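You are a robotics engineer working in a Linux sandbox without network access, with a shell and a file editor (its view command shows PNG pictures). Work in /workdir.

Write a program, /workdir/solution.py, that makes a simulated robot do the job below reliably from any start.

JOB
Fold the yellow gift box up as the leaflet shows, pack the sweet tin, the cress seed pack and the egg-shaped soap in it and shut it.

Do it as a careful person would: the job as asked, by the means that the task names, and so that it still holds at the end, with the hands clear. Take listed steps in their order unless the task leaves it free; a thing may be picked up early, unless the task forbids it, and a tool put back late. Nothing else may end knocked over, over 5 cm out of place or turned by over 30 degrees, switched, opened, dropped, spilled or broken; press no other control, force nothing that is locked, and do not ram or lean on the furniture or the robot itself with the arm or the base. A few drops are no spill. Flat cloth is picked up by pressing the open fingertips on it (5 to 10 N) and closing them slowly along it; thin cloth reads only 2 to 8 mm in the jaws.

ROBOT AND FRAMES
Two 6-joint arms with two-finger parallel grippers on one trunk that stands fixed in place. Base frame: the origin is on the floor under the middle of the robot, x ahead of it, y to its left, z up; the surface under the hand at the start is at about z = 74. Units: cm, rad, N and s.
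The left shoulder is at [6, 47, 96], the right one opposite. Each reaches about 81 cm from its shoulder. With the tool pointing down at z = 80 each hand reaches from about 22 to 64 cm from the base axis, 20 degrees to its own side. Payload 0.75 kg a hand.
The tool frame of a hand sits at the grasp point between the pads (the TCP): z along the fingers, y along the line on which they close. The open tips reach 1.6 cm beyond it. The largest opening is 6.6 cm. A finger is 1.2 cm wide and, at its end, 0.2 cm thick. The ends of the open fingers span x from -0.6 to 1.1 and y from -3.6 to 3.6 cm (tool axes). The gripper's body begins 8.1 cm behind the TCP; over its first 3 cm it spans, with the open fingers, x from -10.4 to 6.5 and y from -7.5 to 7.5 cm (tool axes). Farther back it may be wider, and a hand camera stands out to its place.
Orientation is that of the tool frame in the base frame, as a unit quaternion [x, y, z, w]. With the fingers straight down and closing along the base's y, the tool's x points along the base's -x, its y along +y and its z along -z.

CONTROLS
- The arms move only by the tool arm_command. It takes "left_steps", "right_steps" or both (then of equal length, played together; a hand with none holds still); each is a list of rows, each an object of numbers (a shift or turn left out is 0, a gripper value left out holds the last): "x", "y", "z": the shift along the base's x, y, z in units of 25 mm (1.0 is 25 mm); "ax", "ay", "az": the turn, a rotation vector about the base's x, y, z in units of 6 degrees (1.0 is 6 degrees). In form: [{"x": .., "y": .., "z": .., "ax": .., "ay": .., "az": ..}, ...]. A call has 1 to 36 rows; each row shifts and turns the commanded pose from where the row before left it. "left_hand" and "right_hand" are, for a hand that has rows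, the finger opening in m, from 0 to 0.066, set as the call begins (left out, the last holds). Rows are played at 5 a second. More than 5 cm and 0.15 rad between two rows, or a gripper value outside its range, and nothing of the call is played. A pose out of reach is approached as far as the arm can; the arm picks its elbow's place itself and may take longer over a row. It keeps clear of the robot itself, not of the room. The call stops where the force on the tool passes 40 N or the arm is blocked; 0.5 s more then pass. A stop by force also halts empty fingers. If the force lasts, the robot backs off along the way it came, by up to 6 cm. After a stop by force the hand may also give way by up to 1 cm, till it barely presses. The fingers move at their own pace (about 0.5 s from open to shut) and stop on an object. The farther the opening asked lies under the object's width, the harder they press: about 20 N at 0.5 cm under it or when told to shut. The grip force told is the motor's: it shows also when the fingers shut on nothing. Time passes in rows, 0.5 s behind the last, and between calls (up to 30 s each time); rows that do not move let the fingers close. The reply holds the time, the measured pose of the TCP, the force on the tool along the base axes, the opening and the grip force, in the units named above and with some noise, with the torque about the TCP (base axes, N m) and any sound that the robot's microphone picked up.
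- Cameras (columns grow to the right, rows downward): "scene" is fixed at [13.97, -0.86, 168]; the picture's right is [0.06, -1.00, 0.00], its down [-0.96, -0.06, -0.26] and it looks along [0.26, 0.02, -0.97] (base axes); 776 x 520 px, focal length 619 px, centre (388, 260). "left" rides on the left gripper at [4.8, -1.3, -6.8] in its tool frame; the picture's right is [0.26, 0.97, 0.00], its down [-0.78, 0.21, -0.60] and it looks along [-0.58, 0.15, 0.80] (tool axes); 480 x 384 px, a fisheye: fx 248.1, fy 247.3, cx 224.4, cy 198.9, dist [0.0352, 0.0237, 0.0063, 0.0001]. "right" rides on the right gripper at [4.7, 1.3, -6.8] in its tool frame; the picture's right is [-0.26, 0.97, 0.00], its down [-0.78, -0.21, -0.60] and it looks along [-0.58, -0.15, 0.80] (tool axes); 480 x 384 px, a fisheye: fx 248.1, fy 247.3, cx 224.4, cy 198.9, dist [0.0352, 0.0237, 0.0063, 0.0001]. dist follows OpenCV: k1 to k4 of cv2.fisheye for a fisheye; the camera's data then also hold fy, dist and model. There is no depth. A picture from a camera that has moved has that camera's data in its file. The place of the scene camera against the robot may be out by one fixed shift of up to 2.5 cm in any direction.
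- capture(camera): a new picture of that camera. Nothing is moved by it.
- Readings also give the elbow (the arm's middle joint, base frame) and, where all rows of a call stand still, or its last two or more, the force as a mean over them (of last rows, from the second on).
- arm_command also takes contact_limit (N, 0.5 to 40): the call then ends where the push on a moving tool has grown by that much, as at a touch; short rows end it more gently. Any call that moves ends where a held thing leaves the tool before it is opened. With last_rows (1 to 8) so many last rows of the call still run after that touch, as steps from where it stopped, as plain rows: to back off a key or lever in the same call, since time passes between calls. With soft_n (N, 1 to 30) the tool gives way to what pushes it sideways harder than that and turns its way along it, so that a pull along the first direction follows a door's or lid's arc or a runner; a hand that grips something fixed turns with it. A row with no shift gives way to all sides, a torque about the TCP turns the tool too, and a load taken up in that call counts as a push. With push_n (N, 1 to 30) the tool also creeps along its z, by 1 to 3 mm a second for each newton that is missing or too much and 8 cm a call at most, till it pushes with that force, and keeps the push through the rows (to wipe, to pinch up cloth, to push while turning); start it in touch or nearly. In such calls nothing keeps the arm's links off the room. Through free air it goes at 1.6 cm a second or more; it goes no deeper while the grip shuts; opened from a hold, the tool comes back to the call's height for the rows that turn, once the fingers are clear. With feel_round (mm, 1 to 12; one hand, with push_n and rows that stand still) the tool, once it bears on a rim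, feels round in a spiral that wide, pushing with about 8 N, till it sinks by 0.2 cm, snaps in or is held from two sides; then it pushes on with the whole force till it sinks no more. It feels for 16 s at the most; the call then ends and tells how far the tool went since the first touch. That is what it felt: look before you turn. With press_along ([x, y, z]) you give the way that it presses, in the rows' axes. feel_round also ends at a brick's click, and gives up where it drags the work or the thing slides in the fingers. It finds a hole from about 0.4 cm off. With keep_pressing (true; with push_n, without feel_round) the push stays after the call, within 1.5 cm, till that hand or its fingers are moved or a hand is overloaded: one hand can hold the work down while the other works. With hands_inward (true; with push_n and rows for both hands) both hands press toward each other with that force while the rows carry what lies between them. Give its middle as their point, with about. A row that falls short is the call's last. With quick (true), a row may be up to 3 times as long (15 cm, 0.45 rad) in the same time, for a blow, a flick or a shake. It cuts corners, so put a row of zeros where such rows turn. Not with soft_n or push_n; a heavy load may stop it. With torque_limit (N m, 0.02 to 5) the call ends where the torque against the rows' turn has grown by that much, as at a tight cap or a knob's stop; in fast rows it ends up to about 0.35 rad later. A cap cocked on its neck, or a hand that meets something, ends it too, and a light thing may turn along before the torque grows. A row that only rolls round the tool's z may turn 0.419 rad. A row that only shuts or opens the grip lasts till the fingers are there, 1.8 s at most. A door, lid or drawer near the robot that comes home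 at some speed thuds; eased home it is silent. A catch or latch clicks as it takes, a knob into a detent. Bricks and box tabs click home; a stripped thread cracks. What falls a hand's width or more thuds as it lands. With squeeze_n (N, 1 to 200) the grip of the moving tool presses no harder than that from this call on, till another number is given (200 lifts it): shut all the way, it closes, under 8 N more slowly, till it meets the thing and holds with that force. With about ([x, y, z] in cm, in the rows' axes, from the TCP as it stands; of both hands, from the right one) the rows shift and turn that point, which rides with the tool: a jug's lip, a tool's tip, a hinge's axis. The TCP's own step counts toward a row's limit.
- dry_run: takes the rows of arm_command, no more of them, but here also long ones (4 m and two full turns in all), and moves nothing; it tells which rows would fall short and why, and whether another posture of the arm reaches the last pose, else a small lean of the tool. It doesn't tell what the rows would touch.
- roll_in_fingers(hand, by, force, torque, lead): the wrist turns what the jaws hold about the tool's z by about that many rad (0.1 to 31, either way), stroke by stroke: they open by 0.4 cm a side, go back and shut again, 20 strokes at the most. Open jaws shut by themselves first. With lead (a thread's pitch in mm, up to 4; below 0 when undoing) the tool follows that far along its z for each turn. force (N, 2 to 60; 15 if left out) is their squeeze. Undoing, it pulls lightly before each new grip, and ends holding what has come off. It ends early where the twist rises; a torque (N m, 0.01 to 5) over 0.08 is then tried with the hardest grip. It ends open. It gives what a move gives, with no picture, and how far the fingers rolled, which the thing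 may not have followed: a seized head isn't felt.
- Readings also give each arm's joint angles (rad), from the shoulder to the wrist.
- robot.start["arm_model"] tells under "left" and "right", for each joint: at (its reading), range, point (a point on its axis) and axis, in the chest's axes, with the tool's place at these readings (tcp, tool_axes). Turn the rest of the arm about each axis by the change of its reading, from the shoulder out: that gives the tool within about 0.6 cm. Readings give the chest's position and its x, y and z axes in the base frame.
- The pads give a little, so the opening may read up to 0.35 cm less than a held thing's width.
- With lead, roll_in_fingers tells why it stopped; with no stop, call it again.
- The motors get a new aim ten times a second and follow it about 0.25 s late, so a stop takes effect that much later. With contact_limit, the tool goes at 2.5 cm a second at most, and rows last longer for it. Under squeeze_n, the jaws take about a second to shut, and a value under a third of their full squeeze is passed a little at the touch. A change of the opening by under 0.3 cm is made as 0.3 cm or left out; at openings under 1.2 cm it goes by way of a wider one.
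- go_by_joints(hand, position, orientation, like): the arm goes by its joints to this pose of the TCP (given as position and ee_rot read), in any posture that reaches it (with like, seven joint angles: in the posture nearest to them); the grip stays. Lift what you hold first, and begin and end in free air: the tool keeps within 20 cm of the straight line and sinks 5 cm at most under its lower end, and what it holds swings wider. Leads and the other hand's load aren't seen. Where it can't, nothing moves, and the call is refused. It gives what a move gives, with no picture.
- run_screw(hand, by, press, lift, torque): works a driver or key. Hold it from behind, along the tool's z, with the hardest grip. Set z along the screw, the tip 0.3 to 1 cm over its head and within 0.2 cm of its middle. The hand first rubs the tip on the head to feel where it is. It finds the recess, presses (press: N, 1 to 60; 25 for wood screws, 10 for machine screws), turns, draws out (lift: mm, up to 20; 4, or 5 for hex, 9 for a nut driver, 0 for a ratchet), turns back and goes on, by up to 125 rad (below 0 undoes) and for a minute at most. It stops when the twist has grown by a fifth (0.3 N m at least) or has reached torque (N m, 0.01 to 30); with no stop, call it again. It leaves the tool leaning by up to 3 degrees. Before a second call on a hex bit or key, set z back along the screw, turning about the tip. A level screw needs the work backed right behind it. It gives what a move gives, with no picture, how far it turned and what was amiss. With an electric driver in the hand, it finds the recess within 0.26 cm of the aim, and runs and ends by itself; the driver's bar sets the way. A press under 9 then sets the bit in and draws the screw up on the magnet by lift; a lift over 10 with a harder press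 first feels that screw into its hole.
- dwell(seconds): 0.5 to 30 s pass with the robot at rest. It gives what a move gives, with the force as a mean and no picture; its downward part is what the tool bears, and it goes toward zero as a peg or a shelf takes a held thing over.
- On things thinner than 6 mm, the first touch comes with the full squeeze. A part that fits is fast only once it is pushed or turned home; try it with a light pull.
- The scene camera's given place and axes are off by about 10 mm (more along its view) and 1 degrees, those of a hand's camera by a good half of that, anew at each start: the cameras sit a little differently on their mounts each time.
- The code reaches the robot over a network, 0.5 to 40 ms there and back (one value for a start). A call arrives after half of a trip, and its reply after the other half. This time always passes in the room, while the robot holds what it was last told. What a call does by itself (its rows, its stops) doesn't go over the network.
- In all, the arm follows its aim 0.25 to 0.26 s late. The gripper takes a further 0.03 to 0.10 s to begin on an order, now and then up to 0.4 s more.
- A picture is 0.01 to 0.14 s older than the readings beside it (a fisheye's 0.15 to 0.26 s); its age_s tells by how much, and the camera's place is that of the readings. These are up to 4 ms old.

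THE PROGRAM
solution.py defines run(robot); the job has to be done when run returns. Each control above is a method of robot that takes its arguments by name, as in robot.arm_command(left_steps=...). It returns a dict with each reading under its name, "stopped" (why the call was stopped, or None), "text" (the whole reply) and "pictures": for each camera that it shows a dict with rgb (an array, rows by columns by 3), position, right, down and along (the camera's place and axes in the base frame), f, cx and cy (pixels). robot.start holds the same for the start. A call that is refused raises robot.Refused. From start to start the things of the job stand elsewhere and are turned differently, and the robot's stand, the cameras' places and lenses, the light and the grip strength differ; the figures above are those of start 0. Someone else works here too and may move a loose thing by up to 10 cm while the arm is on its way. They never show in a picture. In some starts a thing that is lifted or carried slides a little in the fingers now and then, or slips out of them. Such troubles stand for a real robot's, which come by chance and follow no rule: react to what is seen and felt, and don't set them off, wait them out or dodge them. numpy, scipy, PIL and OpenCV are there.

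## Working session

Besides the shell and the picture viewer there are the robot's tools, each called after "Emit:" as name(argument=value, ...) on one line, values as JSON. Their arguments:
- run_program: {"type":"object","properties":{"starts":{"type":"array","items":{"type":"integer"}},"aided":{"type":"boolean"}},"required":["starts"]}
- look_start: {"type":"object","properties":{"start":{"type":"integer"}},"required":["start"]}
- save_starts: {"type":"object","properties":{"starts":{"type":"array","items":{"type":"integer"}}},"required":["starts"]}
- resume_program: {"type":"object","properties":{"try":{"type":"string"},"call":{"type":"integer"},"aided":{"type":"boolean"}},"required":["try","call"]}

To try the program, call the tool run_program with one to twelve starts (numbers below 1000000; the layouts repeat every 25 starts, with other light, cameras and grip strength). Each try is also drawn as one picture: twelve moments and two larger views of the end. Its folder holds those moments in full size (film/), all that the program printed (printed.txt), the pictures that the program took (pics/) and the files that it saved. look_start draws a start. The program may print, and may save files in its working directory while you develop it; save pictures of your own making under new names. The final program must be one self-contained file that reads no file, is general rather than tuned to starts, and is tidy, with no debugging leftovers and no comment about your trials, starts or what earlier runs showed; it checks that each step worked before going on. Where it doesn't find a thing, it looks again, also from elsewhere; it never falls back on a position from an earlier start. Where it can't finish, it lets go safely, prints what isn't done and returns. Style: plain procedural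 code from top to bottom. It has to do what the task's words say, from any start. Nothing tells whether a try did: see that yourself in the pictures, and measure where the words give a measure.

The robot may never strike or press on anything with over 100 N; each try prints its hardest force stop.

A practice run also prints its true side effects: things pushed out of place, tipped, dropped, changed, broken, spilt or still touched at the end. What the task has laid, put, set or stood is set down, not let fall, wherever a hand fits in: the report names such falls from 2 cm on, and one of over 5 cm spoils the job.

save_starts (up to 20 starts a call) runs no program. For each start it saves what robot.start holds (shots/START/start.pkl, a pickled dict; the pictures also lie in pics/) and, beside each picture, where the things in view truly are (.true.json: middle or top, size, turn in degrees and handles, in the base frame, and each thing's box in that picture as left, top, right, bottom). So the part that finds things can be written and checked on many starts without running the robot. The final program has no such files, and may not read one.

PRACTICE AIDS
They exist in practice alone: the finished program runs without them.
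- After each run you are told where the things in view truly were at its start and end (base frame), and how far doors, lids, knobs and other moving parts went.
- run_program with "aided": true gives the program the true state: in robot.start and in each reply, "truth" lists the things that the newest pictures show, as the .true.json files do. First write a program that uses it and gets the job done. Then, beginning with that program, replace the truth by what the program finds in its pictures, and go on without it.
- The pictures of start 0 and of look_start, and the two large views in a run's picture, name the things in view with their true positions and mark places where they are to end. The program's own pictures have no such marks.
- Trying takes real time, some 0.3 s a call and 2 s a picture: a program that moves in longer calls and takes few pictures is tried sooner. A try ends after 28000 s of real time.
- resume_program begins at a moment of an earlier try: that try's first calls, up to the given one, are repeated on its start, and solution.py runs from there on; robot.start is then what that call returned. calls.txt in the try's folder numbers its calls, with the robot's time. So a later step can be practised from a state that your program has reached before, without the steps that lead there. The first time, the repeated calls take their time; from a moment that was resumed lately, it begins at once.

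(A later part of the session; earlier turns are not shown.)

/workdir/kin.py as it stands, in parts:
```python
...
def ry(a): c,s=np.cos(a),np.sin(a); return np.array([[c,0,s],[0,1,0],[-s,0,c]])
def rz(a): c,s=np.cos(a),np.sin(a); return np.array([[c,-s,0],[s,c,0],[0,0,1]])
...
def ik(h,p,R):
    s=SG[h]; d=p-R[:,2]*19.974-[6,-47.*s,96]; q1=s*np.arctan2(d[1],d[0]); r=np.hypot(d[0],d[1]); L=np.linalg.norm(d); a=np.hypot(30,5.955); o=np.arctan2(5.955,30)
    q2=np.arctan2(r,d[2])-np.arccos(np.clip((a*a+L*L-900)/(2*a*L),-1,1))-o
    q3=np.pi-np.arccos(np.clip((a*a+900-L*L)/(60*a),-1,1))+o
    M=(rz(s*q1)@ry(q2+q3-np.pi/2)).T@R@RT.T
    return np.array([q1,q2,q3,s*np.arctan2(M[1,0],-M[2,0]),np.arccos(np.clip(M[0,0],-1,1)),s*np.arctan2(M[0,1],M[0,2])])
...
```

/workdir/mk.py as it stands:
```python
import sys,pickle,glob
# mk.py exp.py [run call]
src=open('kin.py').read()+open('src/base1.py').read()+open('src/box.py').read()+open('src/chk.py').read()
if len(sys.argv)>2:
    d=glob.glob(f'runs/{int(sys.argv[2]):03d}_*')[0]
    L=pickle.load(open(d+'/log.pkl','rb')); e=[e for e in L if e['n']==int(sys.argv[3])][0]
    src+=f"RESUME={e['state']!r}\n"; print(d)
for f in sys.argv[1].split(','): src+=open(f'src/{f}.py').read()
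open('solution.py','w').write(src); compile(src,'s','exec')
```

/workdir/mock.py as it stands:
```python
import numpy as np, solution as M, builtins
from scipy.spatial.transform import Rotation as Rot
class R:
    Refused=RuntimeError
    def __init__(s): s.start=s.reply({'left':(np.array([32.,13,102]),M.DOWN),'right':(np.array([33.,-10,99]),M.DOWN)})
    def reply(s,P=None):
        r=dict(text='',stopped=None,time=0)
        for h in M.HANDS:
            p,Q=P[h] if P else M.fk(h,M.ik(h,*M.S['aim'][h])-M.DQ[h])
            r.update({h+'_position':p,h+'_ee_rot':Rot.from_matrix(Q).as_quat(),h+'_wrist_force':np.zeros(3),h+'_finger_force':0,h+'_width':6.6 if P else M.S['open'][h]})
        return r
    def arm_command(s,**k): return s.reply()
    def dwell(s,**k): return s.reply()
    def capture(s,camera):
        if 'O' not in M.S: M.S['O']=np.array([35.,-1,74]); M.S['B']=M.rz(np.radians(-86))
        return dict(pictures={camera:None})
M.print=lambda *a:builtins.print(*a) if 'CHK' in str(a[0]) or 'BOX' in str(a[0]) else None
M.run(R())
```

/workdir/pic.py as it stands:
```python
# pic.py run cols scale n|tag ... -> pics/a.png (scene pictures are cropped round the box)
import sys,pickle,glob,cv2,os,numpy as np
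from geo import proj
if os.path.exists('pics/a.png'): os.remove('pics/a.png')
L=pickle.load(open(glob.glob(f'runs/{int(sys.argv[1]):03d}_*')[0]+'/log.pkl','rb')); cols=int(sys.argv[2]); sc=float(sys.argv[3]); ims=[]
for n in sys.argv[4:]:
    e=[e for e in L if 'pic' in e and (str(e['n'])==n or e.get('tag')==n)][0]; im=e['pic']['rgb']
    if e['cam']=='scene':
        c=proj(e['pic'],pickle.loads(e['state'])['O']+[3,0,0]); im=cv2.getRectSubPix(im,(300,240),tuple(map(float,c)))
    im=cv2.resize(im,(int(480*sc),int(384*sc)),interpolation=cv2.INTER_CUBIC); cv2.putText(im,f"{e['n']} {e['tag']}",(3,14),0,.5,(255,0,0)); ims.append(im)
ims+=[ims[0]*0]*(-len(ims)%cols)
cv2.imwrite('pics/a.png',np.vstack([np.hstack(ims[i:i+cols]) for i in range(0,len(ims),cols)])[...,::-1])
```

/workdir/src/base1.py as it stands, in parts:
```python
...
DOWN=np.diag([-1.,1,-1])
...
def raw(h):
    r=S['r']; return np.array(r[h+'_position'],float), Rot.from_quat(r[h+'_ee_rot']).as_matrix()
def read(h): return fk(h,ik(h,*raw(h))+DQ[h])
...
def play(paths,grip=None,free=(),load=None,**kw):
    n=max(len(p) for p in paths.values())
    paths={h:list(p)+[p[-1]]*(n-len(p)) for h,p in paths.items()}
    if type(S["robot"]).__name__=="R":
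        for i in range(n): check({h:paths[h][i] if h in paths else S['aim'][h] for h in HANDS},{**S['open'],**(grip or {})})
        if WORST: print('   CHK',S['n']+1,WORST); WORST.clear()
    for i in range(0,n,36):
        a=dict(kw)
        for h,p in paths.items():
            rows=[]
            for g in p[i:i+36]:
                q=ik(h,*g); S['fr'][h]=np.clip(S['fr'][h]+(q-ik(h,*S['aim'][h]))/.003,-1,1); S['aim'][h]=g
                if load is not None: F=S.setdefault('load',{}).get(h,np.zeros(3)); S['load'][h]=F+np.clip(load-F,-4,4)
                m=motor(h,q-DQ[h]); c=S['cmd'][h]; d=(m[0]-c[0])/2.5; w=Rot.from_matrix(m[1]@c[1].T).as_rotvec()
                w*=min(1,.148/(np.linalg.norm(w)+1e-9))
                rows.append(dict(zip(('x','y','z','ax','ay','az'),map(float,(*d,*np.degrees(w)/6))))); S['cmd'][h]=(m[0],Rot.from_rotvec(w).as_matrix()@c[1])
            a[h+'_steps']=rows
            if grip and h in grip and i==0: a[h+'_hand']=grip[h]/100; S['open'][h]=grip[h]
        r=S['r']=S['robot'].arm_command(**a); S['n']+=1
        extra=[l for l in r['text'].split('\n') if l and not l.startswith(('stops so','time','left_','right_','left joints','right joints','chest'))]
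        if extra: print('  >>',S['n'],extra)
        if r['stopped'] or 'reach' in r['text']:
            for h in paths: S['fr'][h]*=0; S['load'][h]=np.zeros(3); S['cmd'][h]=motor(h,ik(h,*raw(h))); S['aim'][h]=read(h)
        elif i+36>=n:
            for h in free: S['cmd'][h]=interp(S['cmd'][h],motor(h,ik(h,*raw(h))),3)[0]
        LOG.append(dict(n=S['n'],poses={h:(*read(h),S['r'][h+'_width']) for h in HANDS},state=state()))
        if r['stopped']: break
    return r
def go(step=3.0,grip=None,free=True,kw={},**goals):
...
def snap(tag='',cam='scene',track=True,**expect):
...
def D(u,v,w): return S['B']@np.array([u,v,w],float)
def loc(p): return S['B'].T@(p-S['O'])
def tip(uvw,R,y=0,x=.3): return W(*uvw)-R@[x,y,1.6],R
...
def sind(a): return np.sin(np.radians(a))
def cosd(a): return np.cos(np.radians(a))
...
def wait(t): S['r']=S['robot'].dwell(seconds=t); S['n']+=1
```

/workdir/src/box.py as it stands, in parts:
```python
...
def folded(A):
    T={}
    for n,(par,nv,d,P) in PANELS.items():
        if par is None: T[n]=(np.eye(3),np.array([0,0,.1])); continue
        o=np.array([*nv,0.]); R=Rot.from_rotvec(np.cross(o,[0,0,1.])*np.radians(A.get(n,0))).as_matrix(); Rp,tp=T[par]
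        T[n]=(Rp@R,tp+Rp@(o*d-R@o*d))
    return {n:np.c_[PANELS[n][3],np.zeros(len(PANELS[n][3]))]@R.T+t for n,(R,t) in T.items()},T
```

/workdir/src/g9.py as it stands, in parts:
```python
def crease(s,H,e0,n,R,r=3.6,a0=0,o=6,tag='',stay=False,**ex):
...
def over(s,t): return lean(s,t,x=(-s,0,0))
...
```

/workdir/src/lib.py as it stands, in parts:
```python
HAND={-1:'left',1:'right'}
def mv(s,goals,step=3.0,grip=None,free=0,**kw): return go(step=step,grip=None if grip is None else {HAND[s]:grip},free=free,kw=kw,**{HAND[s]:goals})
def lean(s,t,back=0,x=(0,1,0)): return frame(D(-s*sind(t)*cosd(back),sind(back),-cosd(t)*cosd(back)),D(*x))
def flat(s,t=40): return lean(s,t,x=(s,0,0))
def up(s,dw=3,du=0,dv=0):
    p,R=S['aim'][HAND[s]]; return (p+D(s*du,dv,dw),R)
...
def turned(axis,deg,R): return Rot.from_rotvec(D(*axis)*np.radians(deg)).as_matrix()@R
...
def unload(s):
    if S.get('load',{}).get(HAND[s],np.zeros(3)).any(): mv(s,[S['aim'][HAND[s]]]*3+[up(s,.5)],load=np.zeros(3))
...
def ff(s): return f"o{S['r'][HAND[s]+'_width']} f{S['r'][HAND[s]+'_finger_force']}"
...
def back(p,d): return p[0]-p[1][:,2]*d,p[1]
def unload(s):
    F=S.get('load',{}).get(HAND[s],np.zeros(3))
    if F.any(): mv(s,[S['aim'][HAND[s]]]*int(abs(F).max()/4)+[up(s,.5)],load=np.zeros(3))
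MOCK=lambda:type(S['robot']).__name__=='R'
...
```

Emit:
resume_program(try="034_start17", call=209, aided=true)

```text
start 17: the program ran to its end; ended at 319 s after 89 calls; force stops 0; side effects: none; picture: runs/035_start17/film.png
truly, at the start (base frame, cm): yellow gift box middle [36.4, -0.5, 74.1], turned -85.0 degrees; sweet tin middle [39.4, 26.7, 74.9], turned -29.0 degrees; yellow gift box inside top [36.8, -0.5, 74.2], turned -85.0 degrees; cress seed pack middle [31.3, 20.9, 74.9], turned 175.0 degrees; egg-shaped soap middle [64.7, -22.3, 74.9], turned 48.0 degrees; yellow gift box left inner wall middle [34.9, 16.2, 74.1], turned to -0.0 degrees (shut 90.0, open 0.0); yellow gift box left wall top middle [35.1, 13.5, 74.1], turned to -0.0 degrees (shut 90.0, open 0.0); yellow gift box left outer wall middle [35.4, 10.7, 74.1], turned to -0.0 degrees (shut 90.0, open 0.0); yellow gift box left front ear middle [27.9, 9.3, 74.1], turned to -0.0 degrees (shut 90.0, open 0.0); yellow gift box left back ear middle [42.9, 10.7, 74.1], turned to 0.0 degrees (shut 90.0, open 0.0); yellow gift box right front ear middle [29.8, -11.7, 74.1], turned to -0.0 degrees (shut 90.0, open 0.0); yellow gift box front wall middle [28.7, -1.2, 74.1], turned to 0.0 degrees (shut 90.0, open 0.0); yellow gift box right outer wall middle [37.4, -11.6, 74.1], turned to -0.0 degrees (shut 90.0, open 0.0); yellow gift box right wall top middle [37.6, -14.5, 74.1], turned to -0.0 degrees (shut 90.0, open 0.0); yellow gift box right inner wall middle [37.9, -17.2, 74.1], turned to -0.0 degrees (shut 90.0, open 0.0); yellow gift box left lid wing middle [50.9, 10.5, 74.1], turned to 0.0 degrees (shut 90.0, open 0.0)
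truly, at the end (base frame, cm): yellow gift box middle [30.5, -6.8, 74.1], turned -35.0 degrees; sweet tin middle [39.6, 24.9, 74.9], turned -26.0 degrees; yellow gift box inside top [30.8, -6.5, 74.2], turned -35.0 degrees; cress seed pack middle [30.9, 21.6, 74.9], turned -177.0 degrees; egg-shaped soap middle [64.7, -22.3, 74.9], turned 48.0 degrees; yellow gift box right lid wing middle [37.1, -10.1, 83.1], turned to 103.2 degrees (shut 90.0, open 0.0); yellow gift box tuck flap middle [29.6, -8.1, 87.4], turned to 85.1 degrees (shut 90.0, open 0.0); yellow gift box right wall top middle [37.4, -11.6, 79.3], turned to 88.4 degrees (shut 90.0, open 0.0); yellow gift box lid middle [32.1, -4.5, 83.8], turned to 25.0 degrees (shut 90.0, open 0.0); yellow gift box right inner wall middle [37.2, -11.4, 76.8], turned to 90.8 degrees (shut 90.0, open 0.0); yellow gift box right outer wall middle [37.6, -11.7, 76.7], turned to 89.5 degrees (shut 90.0, open 0.0); yellow gift box front wall middle [27.6, -11.0, 76.7], turned to 89.6 degrees (shut 90.0, open 0.0); yellow gift box left lid wing middle [24.7, -1.6, 83.1], turned to 91.0 degrees (shut 90.0, open 0.0); yellow gift box back wall middle [33.4, -2.7, 76.7], turned to 91.3 degrees (shut 90.0, open 0.0); yellow gift box left wall top middle [23.6, -2.1, 79.3], turned to 88.3 degrees (shut 90.0, open 0.0); yellow gift box left front ear middle [22.0, -4.5, 76.6], turned to 89.4 degrees (shut 90.0, open 0.0)
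truly, parts that move: yellow gift box left inner wall turns from 90 (shut) to 0 (open) degrees: -0 at the start, -0 to 124.5 on the way, 90.9 at the end; yellow gift box left wall top turns from 90 (shut) to 0 (open) degrees: -0 at the start, -0 to 103.5 on the way, 88.3 at the end; yellow gift box left outer wall turns from 90 (shut) to 0 (open) degrees: -0 at the start, -0 to 90.5 on the way, 89.5 at the end; yellow gift box left front ear turns from 90 (shut) to 0 (open) degrees: -0 at the start, -12.7 to 172 on the way, 89.4 at the end; yellow gift box left back ear turns from 90 (shut) to 0 (open) degrees: 0 at the start, -3.5 to 172 on the way, 89.4 at the end; yellow gift box right front ear turns from 90 (shut) to 0 (open) degrees: -0 at the start, -0 to 90 on the way, 89.4 at the end; yellow gift box front wall turns from 90 (shut) to 0 (open) degrees: 0 at the start, 0 to 89.6 on the way, 89.6 at the end; yellow gift box right outer wall turns from 90 (shut) to 0 (open) degrees: -0 at the start, -0 to 90.5 on the way, 89.5 at the end
1 f33.0 [r err [-0.3  0.6  0.9]] (37.7, -2.9, 74.6, -94.0, 3) riw=90 rwt=91
  >> 231 ["right hand out of reach, approached as far as the arm can: row 1 (row 1: the arm can't take that pose from this posture; short by 0.0 cm and 0.052 rad)"]
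232 opened (37.8, -2.4, 74.1, -94.0, 0) riw=91 row=90 rwt=88
234 free [r err [ 0.1 -0.9 -1.5]] (37.8, -2.4, 74.1, -94.0, 0) 
237 lid held o0.08 f28.8 [r err [ 0.1 -0.9 -1.5]] (38.0, -2.4, 74.1, -94.0, 0) lid=1
240 tuck start [r err [ 0.4 -0.3 -0.7]] (38.1, -2.5, 74.1, -94.0, 0) tuck=2
242 tuck e45 [r err [ 0.8  0.6 -0.6]] (37.6, -2.6, 74.1, -96.0, 0) lid=2 tuck=23
244 tuck e125 (37.9, -2.7, 74.1, -94.0, 0) lid=1 tuck=130
247 tuck squeezed o1.05 f33.1 [r err [ 0.  -0.4 -0.6]] (38.1, -2.6, 74.3, -93.0, 2) lid=3 tuck=159
249 tuck rest [r err [ 0.2 -0.8 -0.9]] (38.2, -2.5, 74.1, -94.0, 0) lid=0 tuck=86
252 rlw start [r err [ 0.2 -0.5 -0.5]] (38.2, -2.5, 74.1, -94.0, 0) 
254 rlw e45 [r err [ 0.6  0.2 -0.6]] (38.0, -2.4, 74.1, -96.0, 0) rlw=28
256 rlw e125 [r err [ 0.1 -0.2 -0.7]] (38.1, -2.5, 74.1, -95.0, 0) rlw=127
259 rlw squeezed o0.38 f32.9 [r err [-0.2 -0.4 -0.7]] (38.1, -2.4, 74.1, -95.0, 0) rlw=172
262 llw start [r err [-0.2 -0.3 -0.7]] (38.2, -2.3, 74.2, -96.0, 1) llw=4
264 llw e45 [l err [-0.5  0.8 -0.2]] [r err [-0.3 -0.5 -0.7]] (38.0, -2.2, 74.1, -95.0, 0) llw=36 lid=-1
266 llw e125 [r err [-0.3 -0.5 -0.7]] (38.0, -2.2, 74.1, -95.0, 0) llw=126
269 llw squeezed o0.38 f33.2 [r err [-0.2 -0.4 -0.7]] (38.1, -2.3, 74.1, -95.0, 0) llw=172
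271 llw rest [l err [ 0.3  0.4 -0.3]] [r err [-0.2 -0.4 -0.7]] (38.2, -2.2, 74.2, -96.0, 0) llw=91
273 lid48 (38.0, -2.6, 74.2, -97.0, 1) B=92 lid=45 rlw=172
275 on lid [r err [ 0.2 -0.2 -0.6]] (37.9, -2.6, 74.2, -97.0, 1) 
277 r out (36.0, -2.5, 74.1, -91.0, 0) lid=28 rlw=104
280 55 [r err [ 0.4 -0.2 -0.6]] (34.8, -2.5, 74.1, -85.0, 0) lid=26
282 tuck pushed [r err [ 0.1 -0.5 -0.6]] (35.9, -2.1, 74.1, -59.0, 0) lid=25 tuck=92
284 70 [l err [-0.1  0.7  0.5]] (35.7, -1.9, 74.1, -55.0, 0) lid=33 tuck=102
285  [l err [-0.1  0.7  0.5]] (35.7, -1.9, 74.1, -55.0, 0) 
288 80 [r err [-0.2 -0.4 -0.7]] (31.0, -5.5, 74.1, -38.0, 0) lid=26 tuck=85
290 90 [r err [-0.2 -0.4 -0.7]] (30.6, -6.1, 74.1, -35.0, 0) lid=26
292 pressed [l err [-0.3  0.3 -1.4]] [r err [-0.2 -0.4 -0.7]] (30.5, -6.8, 74.1, -35.0, 0) lid=25
295 left [r err [-0.2 -0.4 -0.7]] (30.5, -6.8, 74.1, -35.0, 0) 
297 end [r err [-0.3 -0.3 -0.6]] (30.5, -6.8, 74.1, -35.0, 0) 
298  [r err [-0.3 -0.3 -0.6]] (30.5, -6.8, 74.1, -35.0, 0) 
..
```

```bash
cd /workdir; head -14 runs/035_start17/printed.txt | cut -c1-200; python3 pic.py 35 3 0.9 234 247 271 273 275 277
```

```text
214 t-8 o0.63 f33.0 [l err [0.5 0.5 0.6]] (37.9, -3.1, 74.1, -95.0, 0) B=89 liw=100 lwt=81
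216 t-11 o0.71 f32.5 [l err [0.5 0.6 0.9]] (37.9, -3.2, 74.2, -95.0, 1) liw=96 lwt=84
  >> 217 ['heard: click']
218 t-14 o0.86 f32.9 [l err [0.6 0.6 1. ]] (38.0, -3.2, 74.3, -95.0, 1) liw=91 lwt=90
220 opened [l err [0.5 0.6 0.7]] (37.9, -3.6, 74.1, -95.0, 0) low=90 lwt=88
224 again o0.53 f32.8 (37.6, -3.4, 74.1, -95.0, 0) rwt=83
226 t-8 o0.59 f32.7 (37.6, -3.1, 74.4, -95.0, 2) riw=94 row=90 rwt=87
228 t-11 o0.63 f33.0 [r err [-0.2  0.5  0.6]] (37.6, -3.0, 74.5, -94.0, 3) riw=92 rwt=89
230 t-14 o0.71 f33.0 [r err [-0.3  0.6  0.9]] (37.7, -2.9, 74.6, -94.0, 3) riw=90 rwt=91
  >> 231 ["right hand out of reach, approached as far as the arm can: row 1 (row 1: the arm can't take that pose from this posture; short by 0.0 cm and 0.052 rad)"]
232 opened (37.8, -2.4, 74.1, -94.0, 0) riw=91 row=90 rwt=88
234 free [r err [ 0.1 -0.9 -1.5]] (37.8, -2.4, 74.1, -94.0, 0) 
237 lid held o0.08 f28.8 [r err [ 0.1 -0.9 -1.5]] (38.0, -2.4, 74.1, -94.0, 0) lid=1
240 tuck start [r err [ 0.4 -0.3 -0.7]] (38.1, -2.5, 74.1, -94.0, 0) tuck=2
```

View /workdir/pics/a.png

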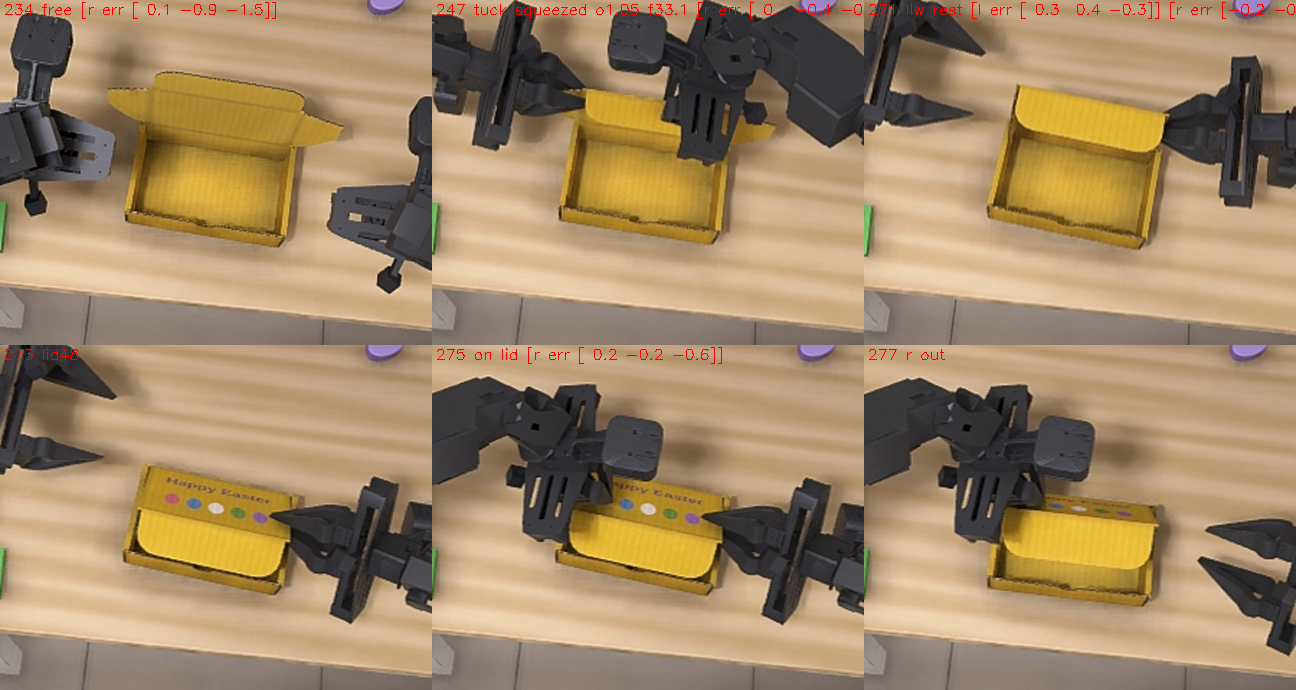

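```bash
cd /workdir; python3 - <<'E'
import pickle,numpy as np
from kin import *
np.set_printoptions(precision=3,suppress=True)
L=pickle.load(open('runs/035_start17/log.pkl','rb'))
for e in L:
    if e['n'] in (217,227,229,231):
        S=pickle.loads(e['state']); h='left' if e['n']==217 else 'right'
        print(e['n'],S['r'][h+'_joint angles'],ik(h,*S['cmd'][h]))
st=pickle.load(open('shots/17/start.pkl','rb'))
for h in ('left','right'): print([j['range'] for j in st['arm_model'][h]['joints']] if 'joints' in st['arm_model'][h] else st['arm_model'][h])
E
grep -E "^(258|268|276) " runs/035_start17/calls.txt
sed -i "s/S\['cmd'\]\[h\]=motor(h,ik(h,\*raw(h))); S\['aim'\]\[h\]=read(h)/S['cmd'][h]=raw(h); S['aim'][h]=read(h)/" src/base1.py; grep -n "cmd'\]\[h\]=raw" src/base1.py | cut -c1-60
```

```text
217 [1.094, 0.791, 0.0, 1.415, -0.623, 0.988, 1.428] [ 1.104  0.787  1.421 -0.628  0.988  1.419]
227 [1.11, 0.679, 0.0, 1.667, -0.777, 0.876, 1.717] [ 1.124  0.679  1.663 -0.784  0.879  1.707]
229 [1.115, 0.696, 0.0, 1.627, -0.763, 0.927, 1.682] [ 1.131  0.704  1.618 -0.768  0.941  1.666]
231 [1.115, 0.695, 0.0, 1.627, -0.764, 0.927, 1.693] [ 1.115  0.672  1.621 -0.771  0.928  1.694]
{'at': [0.87947, 0.15324, 0.0, 1.47166, 0.00122, 1.53921, 0.87598], 'range': [[-3.05433, 3.05433], [-1.81514, 1.22173], [0.0, 0.0], [0.03491, 3.10669], [-3.05433, 3.05433], [-1.8326, 2.19911], [-3.05433, 3.05433]], 'point': [[6.0, 47.0, -4.81], [6.0, 47.0, 0.0], [6.0, 47.0, 0.0], [12.67, 38.94, 28.74], [25.41, 23.56, 27.66], [31.77, 15.86, 27.12], [31.61, 16.03, 16.65]], 'axis': [[0.0, 0.0, -1.0], [0.7703, 0.6376, 0.0], [0.0, 0.0, 0.0], [0.7703, 0.6376, 0.0], [-0.6367, 0.7692, 0.0539], [0.7703, 0.6377, -0.0013], [0.0153, -0.0164, 0.9998]], 'slides': [False, False, False, False, False, False, False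], 'tcp': [31.47, 16.19, 7.15], 'tool_axes': [[-0.9999, 0.0025, 0.0145], [0.0027, 0.9999, 0.0163], [-0.0145, 0.0164, -0.9998]]}
{'at': [1.05749, 0.29723, 0.0, 1.15715, 0.00087, 1.70938, 1.04982], 'range': [[-3.05433, 3.05433], [-1.81514, 1.22173], [0.0, 0.0], [0.03491, 3.10669], [-3.05433, 3.05433], [-1.8326, 2.19911], [-3.05433, 3.05433]], 'point': [[6.0, -47.0, -4.8], [6.0, -47.0, 0.0], [6.0, -47.0, 0.0], [13.11, -34.39, 26.94], [22.86, -17.08, 29.27], [27.74, -8.43, 30.43], [27.62, -8.63, 19.96]], 'axis': [[0.0, 0.0, 1.0], [-0.8712, 0.491, 0.0], [0.0, 0.0, 0.0], [-0.8712, 0.491, 0.0], [0.4877, 0.8652, 0.1162], [-0.8712, 0.4909, 0.0008], [-0.0116, -0.0188, -0.9998]], 'slides': [False, False, False, False, False, False, False], 'tcp': [27.52, -8.8, 10.46], 'tool_axes': [[-0.9999, -0.007, 0.0109], [-0.0072, 0.9998, -0.0187], [-0.0108, -0.0188, -0.9998]]}
258 269.5 s arm_command
268 278.7 s arm_command
276 291.8 s arm_command
58:            for h in paths: S['fr'][h]*=0; S['load'][h]=n
```

```bash
cd /workdir; python3 - <<'E'
import pickle,numpy as np
from kin import *
np.set_printoptions(precision=2,suppress=True,linewidth=200)
L=pickle.load(open('runs/035_start17/log.pkl','rb'))
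for e in L:
    if 'pic' not in e and 210<=e['n']<=240:
        S=pickle.loads(e['state']); s=f"{e['n']}"
        for h in ('left','right'):
            p=np.array(S['r'][h+'_position']); R=Rot.from_quat(S['r'][h+'_ee_rot']).as_matrix(); c=S['cmd'][h]
            s+=f" | {p-c[0]} {Rot.from_matrix(R@c[1].T).magnitude():.3f} {((ik(h,p,R)-ik(h,*c))*1000).round()} w{S['r'][h+'_width']}"
        print(s)
E
sed -n '228,234p' runs/035_start17/calls.txt
```

```text
210 | [ 0.03  0.37 -0.39] 0.015 [-4.  6.  2.  2.  4.  4.] w0.57 | [ 0.11 -0.51 -0.39] 0.017 [-6.  7.  3.  3.  6. -5.] w0.53
211 | [ 0.06  0.33 -0.38] 0.015 [-4.  7. -1.  3.  5.  2.] w0.57 | [-0.02 -0.3  -0.56] 0.011 [-6.  9.  5.  4. -9. -2.] w3.02
212 | [ 0.08  0.29 -0.37] 0.013 [-4.  7. -1.  4.  4.  2.] w0.57 | [-0.33  0.11 -1.  ] 0.020 [ 9. 25.  3. -4. -6.  9.] w3.02
213 | [ 0.26  0.25 -0.4 ] 0.015 [-8.  7.  1. -1. -8. 12.] w0.63 | [-0.43  0.05 -1.01] 0.023 [ 8. 23.  5.  1. -5.  4.] w3.02
215 | [ 0.34  0.19 -0.19] 0.023 [-10.   3.  -2.   7.  -6.  10.] w0.71 | [-0.44  0.03 -1.01] 0.023 [ 8. 22.  6.  1. -6.  4.] w3.02
217 | [ 0.37  0.15 -0.06] 0.023 [-9.  4. -6.  3. -0. 13.] w0.86 | [-0.45  0.02 -1.01] 0.023 [ 8. 22.  6.  1. -6.  4.] w3.02
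219 | [ 0.37  0.27 -0.32] 0.017 [-9. 11. -8.  1.  4.  6.] w2.92 | [-0.45  0.   -1.01] 0.024 [ 9. 22.  5.  1. -3.  6.] w3.02
221 | [-0.11  0.13 -1.41] 0.033 [ 2. 35. -4. -5.  3.  3.] w2.96 | [-0.45 -0.03 -1.  ] 0.024 [ 8. 21.  6.  1. -3.  6.] w3.02
222 | [-0.2   0.18 -1.44] 0.034 [ 1. 33. -1.  1.  2. -2.] w2.96 | [-0.54 -0.56 -0.85] 0.026 [ 4. 10. 15.  3. -1. -2.] w3.02
223 | [-0.21  0.2  -1.44] 0.036 [ 1. 33. -1. -0.  3. -1.] w2.96 | [-0.47 -0.46 -0.87] 0.023 [ 3. 12. 13. -3. -5.  1.] w0.53
225 | [-0.21  0.21 -1.43] 0.036 [ 1. 33. -1. -0.  4. -1.] w2.96 | [ 0.15 -0.63 -0.45] 0.023 [-12.   1.  16.  -2. -14.  21.] w0.59
227 | [-0.22  0.22 -1.43] 0.036 [ 1. 32. -0. -0.  3. -1.] w2.96 | [ 0.33 -0.51 -0.21] 0.026 [-13.   1.   4.   6.  -2.  11.] w0.63
229 | [-0.22  0.23 -1.43] 0.036 [ 1. 32.  0. -0.  3. -1.] w2.96 | [ 0.46 -0.43 -0.  ] 0.035 [-17.  -6.   8.   6. -13.  17.] w0.71
231 | [-0.23  0.26 -1.4 ] 0.036 [ 1. 31.  1. -0.  4. -1.] w2.96 | [-0.36 -0.55 -1.25] 0.028 [ 0. 22.  8.  5. -3. -0.] w2.98
233 | [-0.23  0.28 -1.39] 0.036 [ 0. 30.  2. -0.  4. -2.] w2.96 | [-1.18 -0.06 -2.54] 0.029 [ 26.  45.  36. -28. -39.  60.] w2.98
235 | [-0.23  0.46 -1.19] 0.022 [ -6.  15.   9. -12.   3.  -6.] w4.98 | [-1.23 -0.1  -2.54] 0.030 [ 25.  44.  38. -25. -38.  57.] w2.98
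236 | [-0.04  0.38 -1.13] 0.024 [ -7.  19.  -3. -18.   5.   7.] w0.08 | [-1.23 -0.12 -2.54] 0.030 [ 25.  43.  38. -25. -39.  57.] w2.98
238 | [-0.02  0.35 -1.12] 0.022 [ -7.  20.  -3. -16.   5.   5.] w0.08 | [-1.04 -0.26 -2.31] 0.031 [ 13. -10.  88.  -9. -50.  -2.] w2.98
239 | [-0.02  0.35 -1.13] 0.021 [ -7.  21.  -4. -16.   6.   4.] w0.08 | [-0.26 -0.67 -1.7 ] 0.024 [ -1. -12.  73. -10. -44.  -0.] w5.98
228 229.9 s capture
229 230.8 s arm_command
230 230.8 s capture
231 232.6 s arm_command
232 232.6 s capture
233 234.5 s arm_command
234 234.5 s capture
```

```bash
cd /workdir
cat > src/g10.py <<'E'
def main(robot):
    S['cmd']['right']=raw('right'); s=1
    mv(s,[tip((s*8.3,-2,7),lean(s,0,back=31,x=(0,-1,0))),tip((s*18,-2,12),lean(s,0,back=20,x=(0,-1,0)))]); snap('free')
    g=tip((-6.3,5.11,11.3),over(-1,65)); mv(-1,[back(g,10),g],grip=5,step=2); mv(-1,[g]*3,grip=0); snap('lid held '+ff(-1))
    mv(1,[tip((8,9,24),flat(1,20))],free=True)
    p=crease(1,(1,5.11,15.25),(0,0,1),(0,-1,0),flat(1,20),a0=-15,tag='tuck',stay=True)
    for t in (1,10,20,30,60):
        for i in range(0,t,30): wait(min(30,t))
        mv(1,[p]*3+[up(1,2.5)],grip=6.6); snap(f'dwell {t}'); wait(10); snap('after 10'); 
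        mv(1,[up(1,-2.5)],step=.6); mv(1,[p]*3,grip=0); snap('again '+ff(1))
    mv(1,[p]*3+[back(p,7)],grip=6.6); snap('rest'); wait(30); snap('after30')
E
python3 mk.py lib,g2,g3,g4,g5,g9,g10 35 231 && python3 mock.py
```

```text
runs/035_start17
   BOX tuck e125 ['rcube-tuck:0.5']
   BOX tuck squeezed o0 f0 ['rcube-tuck:0.4']
   BOX again o0 f0 ['rcube-tuck:0.4']
   BOX again o0 f0 ['rcube-tuck:0.4']
   BOX again o0 f0 ['rcube-tuck:0.4']
   BOX again o0 f0 ['rcube-tuck:0.4']
   BOX again o0 f0 ['rcube-tuck:0.4']
```

Emit:
resume_program(try="035_start17", call=231, aided=true)

```text
start 17: the program ran to its end; ended at 489 s after 60 calls; force stops 0; side effects: gift box lid is still touched; picture: runs/036_start17/film.png
truly, at the start (base frame, cm): yellow gift box middle [36.4, -0.5, 74.1], turned -85.0 degrees; sweet tin middle [39.4, 26.7, 74.9], turned -29.0 degrees; yellow gift box inside top [36.8, -0.5, 74.2], turned -85.0 degrees; cress seed pack middle [31.3, 20.9, 74.9], turned 175.0 degrees; egg-shaped soap middle [64.7, -22.3, 74.9], turned 48.0 degrees; yellow gift box left inner wall middle [34.9, 16.2, 74.1], turned to -0.0 degrees (shut 90.0, open 0.0); yellow gift box left wall top middle [35.1, 13.5, 74.1], turned to -0.0 degrees (shut 90.0, open 0.0); yellow gift box left outer wall middle [35.4, 10.7, 74.1], turned to -0.0 degrees (shut 90.0, open 0.0); yellow gift box left front ear middle [27.9, 9.3, 74.1], turned to -0.0 degrees (shut 90.0, open 0.0); yellow gift box left back ear middle [42.9, 10.7, 74.1], turned to 0.0 degrees (shut 90.0, open 0.0); yellow gift box right front ear middle [29.8, -11.7, 74.1], turned to -0.0 degrees (shut 90.0, open 0.0); yellow gift box front wall middle [28.7, -1.2, 74.1],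 turned to 0.0 degrees (shut 90.0, open 0.0); yellow gift box right outer wall middle [37.4, -11.6, 74.1], turned to -0.0 degrees (shut 90.0, open 0.0); yellow gift box right wall top middle [37.6, -14.5, 74.1], turned to -0.0 degrees (shut 90.0, open 0.0); yellow gift box right inner wall middle [37.9, -17.2, 74.1], turned to -0.0 degrees (shut 90.0, open 0.0); yellow gift box left lid wing middle [50.9, 10.5, 74.1], turned to 0.0 degrees (shut 90.0, open 0.0)
truly, at the end (base frame, cm): yellow gift box middle [38.3, -2.7, 74.1], turned -94.0 degrees; sweet tin middle [39.6, 24.9, 74.9], turned -26.0 degrees; yellow gift box inside top [38.7, -2.8, 74.2], turned -94.0 degrees; cress seed pack middle [30.9, 21.6, 74.9], turned -177.0 degrees; egg-shaped soap middle [64.7, -22.3, 74.9], turned 48.0 degrees; yellow gift box left lid wing middle [43.9, 6.6, 84.4], turned to 0.1 degrees (shut 90.0, open 0.0); yellow gift box lid middle [43.3, -3.0, 84.3], turned to 0.5 degrees (shut 90.0, open 0.0); yellow gift box tuck flap middle [41.0, -2.9, 88.9], turned to 98.4 degrees (shut 90.0, open 0.0); yellow gift box left wall top middle [38.8, 5.6, 79.3], turned to 88.1 degrees (shut 90.0, open 0.0); yellow gift box left inner wall middle [38.8, 5.3, 76.8], turned to 91.1 degrees (shut 90.0, open 0.0); yellow gift box left outer wall middle [38.8, 5.9, 76.7], turned to 89.5 degrees (shut 90.0, open 0.0); yellow gift box back wall middle [43.4, -3.1, 76.7], turned to 90.1 degrees (shut 90.0, open 0.0); yellow gift box left front ear middle [35.9, 5.8, 76.5], turned to 89.4 degrees (shut 90.0, open 0.0); yellow gift box right lid wing middle [42.7, -12.7, 84.4], turned to 0.3 degrees (shut 90.0, open 0.0); yellow gift box front wall middle [33.2, -2.4, 76.7], turned to 89.8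 degrees (shut 90.0, open 0.0); yellow gift box right wall top middle [37.8, -11.1, 79.3], turned to 88.3 degrees (shut 90.0, open 0.0)
truly, parts that move: yellow gift box left inner wall turns from 90 (shut) to 0 (open) degrees: -0 at the start, -0 to 103.6 on the way, 91.1 at the end; yellow gift box left wall top turns from 90 (shut) to 0 (open) degrees: -0 at the start, -0 to 89.5 on the way, 88.1 at the end; yellow gift box left outer wall turns from 90 (shut) to 0 (open) degrees: -0 at the start, -0 to 90.5 on the way, 89.5 at the end; yellow gift box left front ear turns from 90 (shut) to 0 (open) degrees: -0 at the start, -0 to 90 on the way, 89.4 at the end; yellow gift box left back ear turns from 90 (shut) to 0 (open) degrees: 0 at the start, 0 to 90 on the way, 89.4 at the end; yellow gift box right front ear turns from 90 (shut) to 0 (open) degrees: -0 at the start, -0 to 89.9 on the way, 89.4 at the end; yellow gift box front wall turns from 90 (shut) to 0 (open) degrees: 0 at the start, 0 to 89.8 on the way, 89.8 at the end; yellow gift box right outer wall turns from 90 (shut) to 0 (open) degrees: -0 at the start, -0 to 90.5 on the way, 89.5 at the end
233 free [r err [-0.5 -0.5 -0.2]] (37.8, -2.4, 74.1, -94.0, 0) riw=91 row=90 rwt=88
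236 lid held o0.08 f29.1 [r err [-0.4 -0.6 -0.2]] (38.1, -2.5, 74.1, -94.0, 0) lid=1
239 tuck start (38.2, -2.5, 74.1, -94.0, 0) 
241 tuck e45 [r err [0.3 0.6 0.2]] (37.8, -2.6, 74.1, -95.0, 0) lid=2 tuck=23
243 tuck e125 (37.9, -2.7, 74.1, -95.0, 0) tuck=122
246 tuck squeezed o0.71 f33.1 (38.4, -2.7, 74.1, -93.0, 0) tuck=161
249 dwell 1 (38.3, -2.6, 74.1, -93.0, 0) tuck=92
251 after 10 (38.3, -2.6, 74.1, -93.0, 0) tuck=91
254 again o0.71 f32.4 (38.4, -2.6, 74.1, -93.0, 0) tuck=161
257 dwell 10 (38.3, -2.7, 74.1, -93.0, 0) tuck=98
259 after 10 (38.2, -2.7, 74.1, -94.0, 0) tuck=97
262 again o0.71 f32.5 (38.3, -2.7, 74.2, -93.0, 1) lid=2 tuck=161
265 dwell 20 [r err [-0.2 -0.2 -0.5]] (38.2, -2.7, 74.1, -93.0, 1) tuck=100
267 after 10 (38.2, -2.7, 74.1, -94.0, 0) tuck=98
270 again o0.76 f32.6 (38.2, -2.7, 74.3, -93.0, 2) lid=2 tuck=162
273 dwell 30 (38.2, -2.7, 74.2, -93.0, 1) lid=1 tuck=100
275 after 10 (38.2, -2.7, 74.1, -94.0, 0) tuck=98
278 again o0.71 f33.1 (38.3, -2.8, 74.1, -93.0, 0) tuck=162
282 dwell 60 (38.3, -2.8, 74.1, -93.0, 0) tuck=100
284 after 10 (38.2, -2.7, 74.1, -94.0, 0) tuck=98
287 again o0.65 f33.0 (38.3, -2.7, 74.2, -93.0, 1) tuck=162
289 rest (38.3, -2.7, 74.1, -93.0, 0) tuck=98
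291 after30 [r err [-0.3  0.2  0.5]] (38.3, -2.7, 74.1, -94.0, 0) 
..
```

```bash
cd /workdir
cat > src/g11.py <<'E'
def pack(s,name,u,v,b,t,width):
    T=S['I'][name]; c=np.array([*T['centre'][:2],74.55]); best=None
    R0=lean(1,0,back=b,x=(0,1,0)); yaw0=np.arctan2(S['B'][1,0],S['B'][0,0])
    opts=np.radians(np.arange(0,360,20)) if 'tin' in name else np.radians(T['yaw']+np.array([0,180])+(90 if T['size'][0]>T['size'][1] else 0))
    for a in opts:
        R=rz(a-yaw0)@R0; p=c-R@[.3,0,1.6]; q=ik(HAND[s],p,R); cost=abs(q[5]-ik(HAND[s],*tip((u,v,1),R0))[5])+10*(abs(q[5])>2.85)+10*(np.linalg.norm(p-R[:,2]*20-[6,-47*s,96])>58)
        if best is None or cost<best[0]: best=cost,p,R
    _,p,R=best; Z=np.array([0,0,1.]); print(name,T['size'],best[0])
    mv(s,[(p+Z*12,R),(p+Z*3,R)],grip=6.6,free=True); mv(s,[(p,R)],step=1); mv(s,[(p,R)]*6,grip=0,squeeze_n=15); snap('gripped '+ff(s),track=0)
    R1=turned((0,1,0),-t,R0); g=tip((u,v,.8+abs(sind(t))*width/2),R1)
    mv(s,[(p+Z*8,R),tip((s*14,v-3,9),R0),back(g,8)],step=2); snap('over '+ff(s),track=0)
    mv(s,[g],step=1); snap('down',cam=HAND[s],track=0); mv(s,[g]*2+[back(g,8)],grip=width+.6,step=1,squeeze_n=200); mv(s,[tip((s*20,-3,11),R0)]); snap('packed')
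    if not MOCK(): print(loc(np.array(S['T'][name]['centre'])),S['T'][name])
def flaps():
    g=tip((-6.3,5.11,11.3),over(-1,65)); mv(-1,[back(g,10),g],grip=5,step=2); mv(-1,[g]*3,grip=0); snap('lid held '+ff(-1))
    mv(1,[tip((20,5,24),flat(1,20)),tip((8,9,24),flat(1,20))],free=True)
    p=crease(1,(1,5.11,15.25),(0,0,1),(0,-1,0),flat(1,20),a0=-15,tag='tuck',stay=True); wait(12); mv(1,[p]*2+[back(p,7)],grip=6.6); snap('tuck rest',tuck=98)
    mv(1,[tip((16,9,19),over(1,65))],free=True)
    p=crease(1,(7.79,5.11,11.5),(1,0,0),(0,-1,0),over(1,65),r=3.4,a0=-15,tag='rlw',stay=True)
    mv(-1,[g,g,back(g,8)],grip=5)
    crease(-1,(-7.79,5.11,11.5),(-1,0,0),(0,-1,0),over(-1,65),r=3.4,a0=-15,tag='llw',llw=93)
    mv(1,[p]*2+[back(p,7)],grip=6.6); snap('rlw rest',rlw=98)
def shut():
    onlid=lambda a,d=.15,r=8.0:tip((-2.5,5.11-r*sind(a)+d*cosd(a),5.28+r*cosd(a)+d*sind(a)+.3),flat(-1,38))
    R=lean(1,12,back=22,x=(0,-1,0))
    def ontuck(a,f):
        Rm,t=folded(dict(B=90,lid=a,tuck=f))[1]['tuck']; return tip(Rm@[2.5,20.26+2.4,-.1]+t,R,0,-.3)
    stop=lambda d:tip((2.5,-5.3-d,3.5),R,0,-.3)
    mv(1,[tip((18,-6,10),R),tip((10,-9,7),R),stop(2),stop(0)],grip=0); snap('stop',track=0)
    mv(-1,[tip((-14,9,17),flat(-1,38)),onlid(0,3)],grip=0)
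    for a,b in ((0,25),(25,55)): mv(-1,[onlid(x) for x in np.linspace(a,b,6)],step=.8); snap(f'{b}',track=0,lid=b)
    wait(8); q=ontuck(55,98); mv(1,[stop(2),(q[0]+D(0,-1.5,0),R)],step=1); snap('before tuck',track=0)
    mv(1,[ontuck(55,120)],step=.6); snap('tuck pushed',track=0,tuck=115)
    go(step=.5,free=0,left=[onlid(a) for a in (60,65,70)],right=[ontuck(a,f) for a,f in ((60,120),(65,118),(70,114))]); snap('70',track=0,lid=70); snap('',cam='right')
    mv(1,[up(1,1,0,-2),up(1,6,10,-3)]); snap('r gone',track=0)
    for a in (80,90): mv(-1,[onlid(a)],step=.5); snap(f'{a}',track=0,lid=a)
    mv(-1,[onlid(90)]*4,load=np.array([0,0,-8])); snap('pressed',track=0); unload(-1); mv(-1,[up(-1,5,3),up(-1,12,12)]); snap('left'); wait(5); snap('end'); snap('',cam='right')
def main(robot):
    snap('s'); S['I']=S.get('T') or {'egg-shaped soap':dict(centre=[64.7,-22.3,74.9],yaw=48,size=[4,5.4]),'sweet tin':dict(centre=[39.6,24.9,74.9],yaw=0,size=[4.6,4.6]),'cress seed pack':dict(centre=[30.9,21.6,74.9],yaw=-177,size=[5.5,3.6])}
    mv(-1,[([30,36,104],DOWN)]); snap('s'); S['I'].update(S.get('T',{}))
    pack(1,'egg-shaped soap',4.4,-.6,13,15,4.0); pack(-1,'cress seed pack',-4.9,-.6,13,-15,3.6); pack(-1,'sweet tin',0.1,2.2,30,0,4.6)
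    flaps(); shut()
E
python3 mk.py lib,g2,g3,g4,g5,g9,g11 36 233 && python3 mock.py
```

```text
runs/036_start17
   CHK 237 {'r reach': -2.24, 'r q2': -0.11}
   CHK 238 {'r q2': -0.16, 'r reach': -1.19}
   CHK 239 {'r q2': -0.16, 'r reach': -1.17}
   CHK 241 {'r q2': -0.13, 'r reach': -1.63}
   CHK 249 {'l d405-trunk': 0.0}
   CHK 250 {'l d405-trunk': 0.0}
   CHK 252 {'l d405-trunk': 1.96, 'l reach': 3.29}
   CHK 256 {'l reach': 3.29}
   CHK 275 {'r reach': 3.14}
   BOX tuck e125 ['rcube-tuck:0.5']
   BOX tuck squeezed o0 f0 ['rcube-tuck:0.4']
   CHK 319 {'hands': (1.8, 'rrail', 'lrail')}
   CHK 321 {'hands': (1.8, 'rrail', 'lrail')}
   CHK 323 {'hands': (1.8, 'ld405', 'rrail')}
   CHK 326 {'hands': (1.8, 'rrail', 'lrail')}
```

```bash
cd /workdir; python3 - <<'E'
s=open('src/g11.py').read()
s=s.replace("def flaps():",'''def shift(s,name,az,b,to,az2):
    T=S['I'][name]; Z=np.array([0,0,1.]); R0=ry(np.radians(-b))@DOWN
    P=lambda c,a:(np.array([*c[:2],74.45])-rz(np.radians(a))@R0@[.3,0,1.3],rz(np.radians(a))@R0)
    p,R=P(T['centre'],az); q,Q=P(to,az2)
    mv(s,[(p+Z*8,R),(p+Z*3,R)],grip=6.6,free=True); mv(s,[(p,R)],step=1); mv(s,[(p,R)]*6,grip=0,squeeze_n=15); snap('gripped '+ff(s),cam=HAND[s],track=0)
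    mv(s,[(p+Z*1.5,R),(q+Z*1.5,Q),(q,Q)],step=2); snap('there '+ff(s),track=0); mv(s,[(q,Q)]*2+[(q+Z*8,Q)],grip=6.6,squeeze_n=200); snap('left',cam=HAND[s],track=0)
    T['centre']=to; T['yaw']+=az2-az; S['I'].update(S.get('T',{}))
def flaps():''',1)
s=s.replace("    pack(1,'egg-shaped","    shift(1,'egg-shaped soap',45,38,(44,-27),80); shift(-1,'cress seed pack',3,0,(37,17),0)\n    pack(1,'egg-shaped")
open('src/g11.py','w').write(s)
E
python3 mk.py lib,g2,g3,g4,g5,g9,g11 36 233 && python3 mock.py
```

```text
runs/036_start17
   CHK 238 {'r finger-1-table': -0.16, 'r finger1-table': -0.16}
   CHK 239 {'r finger-1-table': -0.16, 'r finger1-table': -0.16}
   CHK 241 {'r finger-1-table': -0.16, 'r finger1-table': -0.16}
   CHK 243 {'r finger-1-table': -0.16, 'r finger1-table': -0.16}
   CHK 268 {'l reach': 3.29}
   CHK 272 {'l reach': 3.29}
   CHK 291 {'r reach': 3.14}
   BOX tuck e125 ['rcube-tuck:0.5']
   BOX tuck squeezed o0 f0 ['rcube-tuck:0.4']
   CHK 335 {'hands': (1.8, 'rrail', 'lrail')}
   CHK 337 {'hands': (1.8, 'rrail', 'lrail')}
   CHK 339 {'hands': (1.8, 'ld405', 'rrail')}
   CHK 342 {'hands': (1.8, 'rrail', 'lrail')}
```

```bash
cd /workdir; sed -i 's/74.45\])-rz/74.8])-rz/; s/(37,17),0)/(36,18),0)/' src/g11.py; python3 mk.py lib,g2,g3,g4,g5,g9,g11 36 233
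```

```text
runs/036_start17
```

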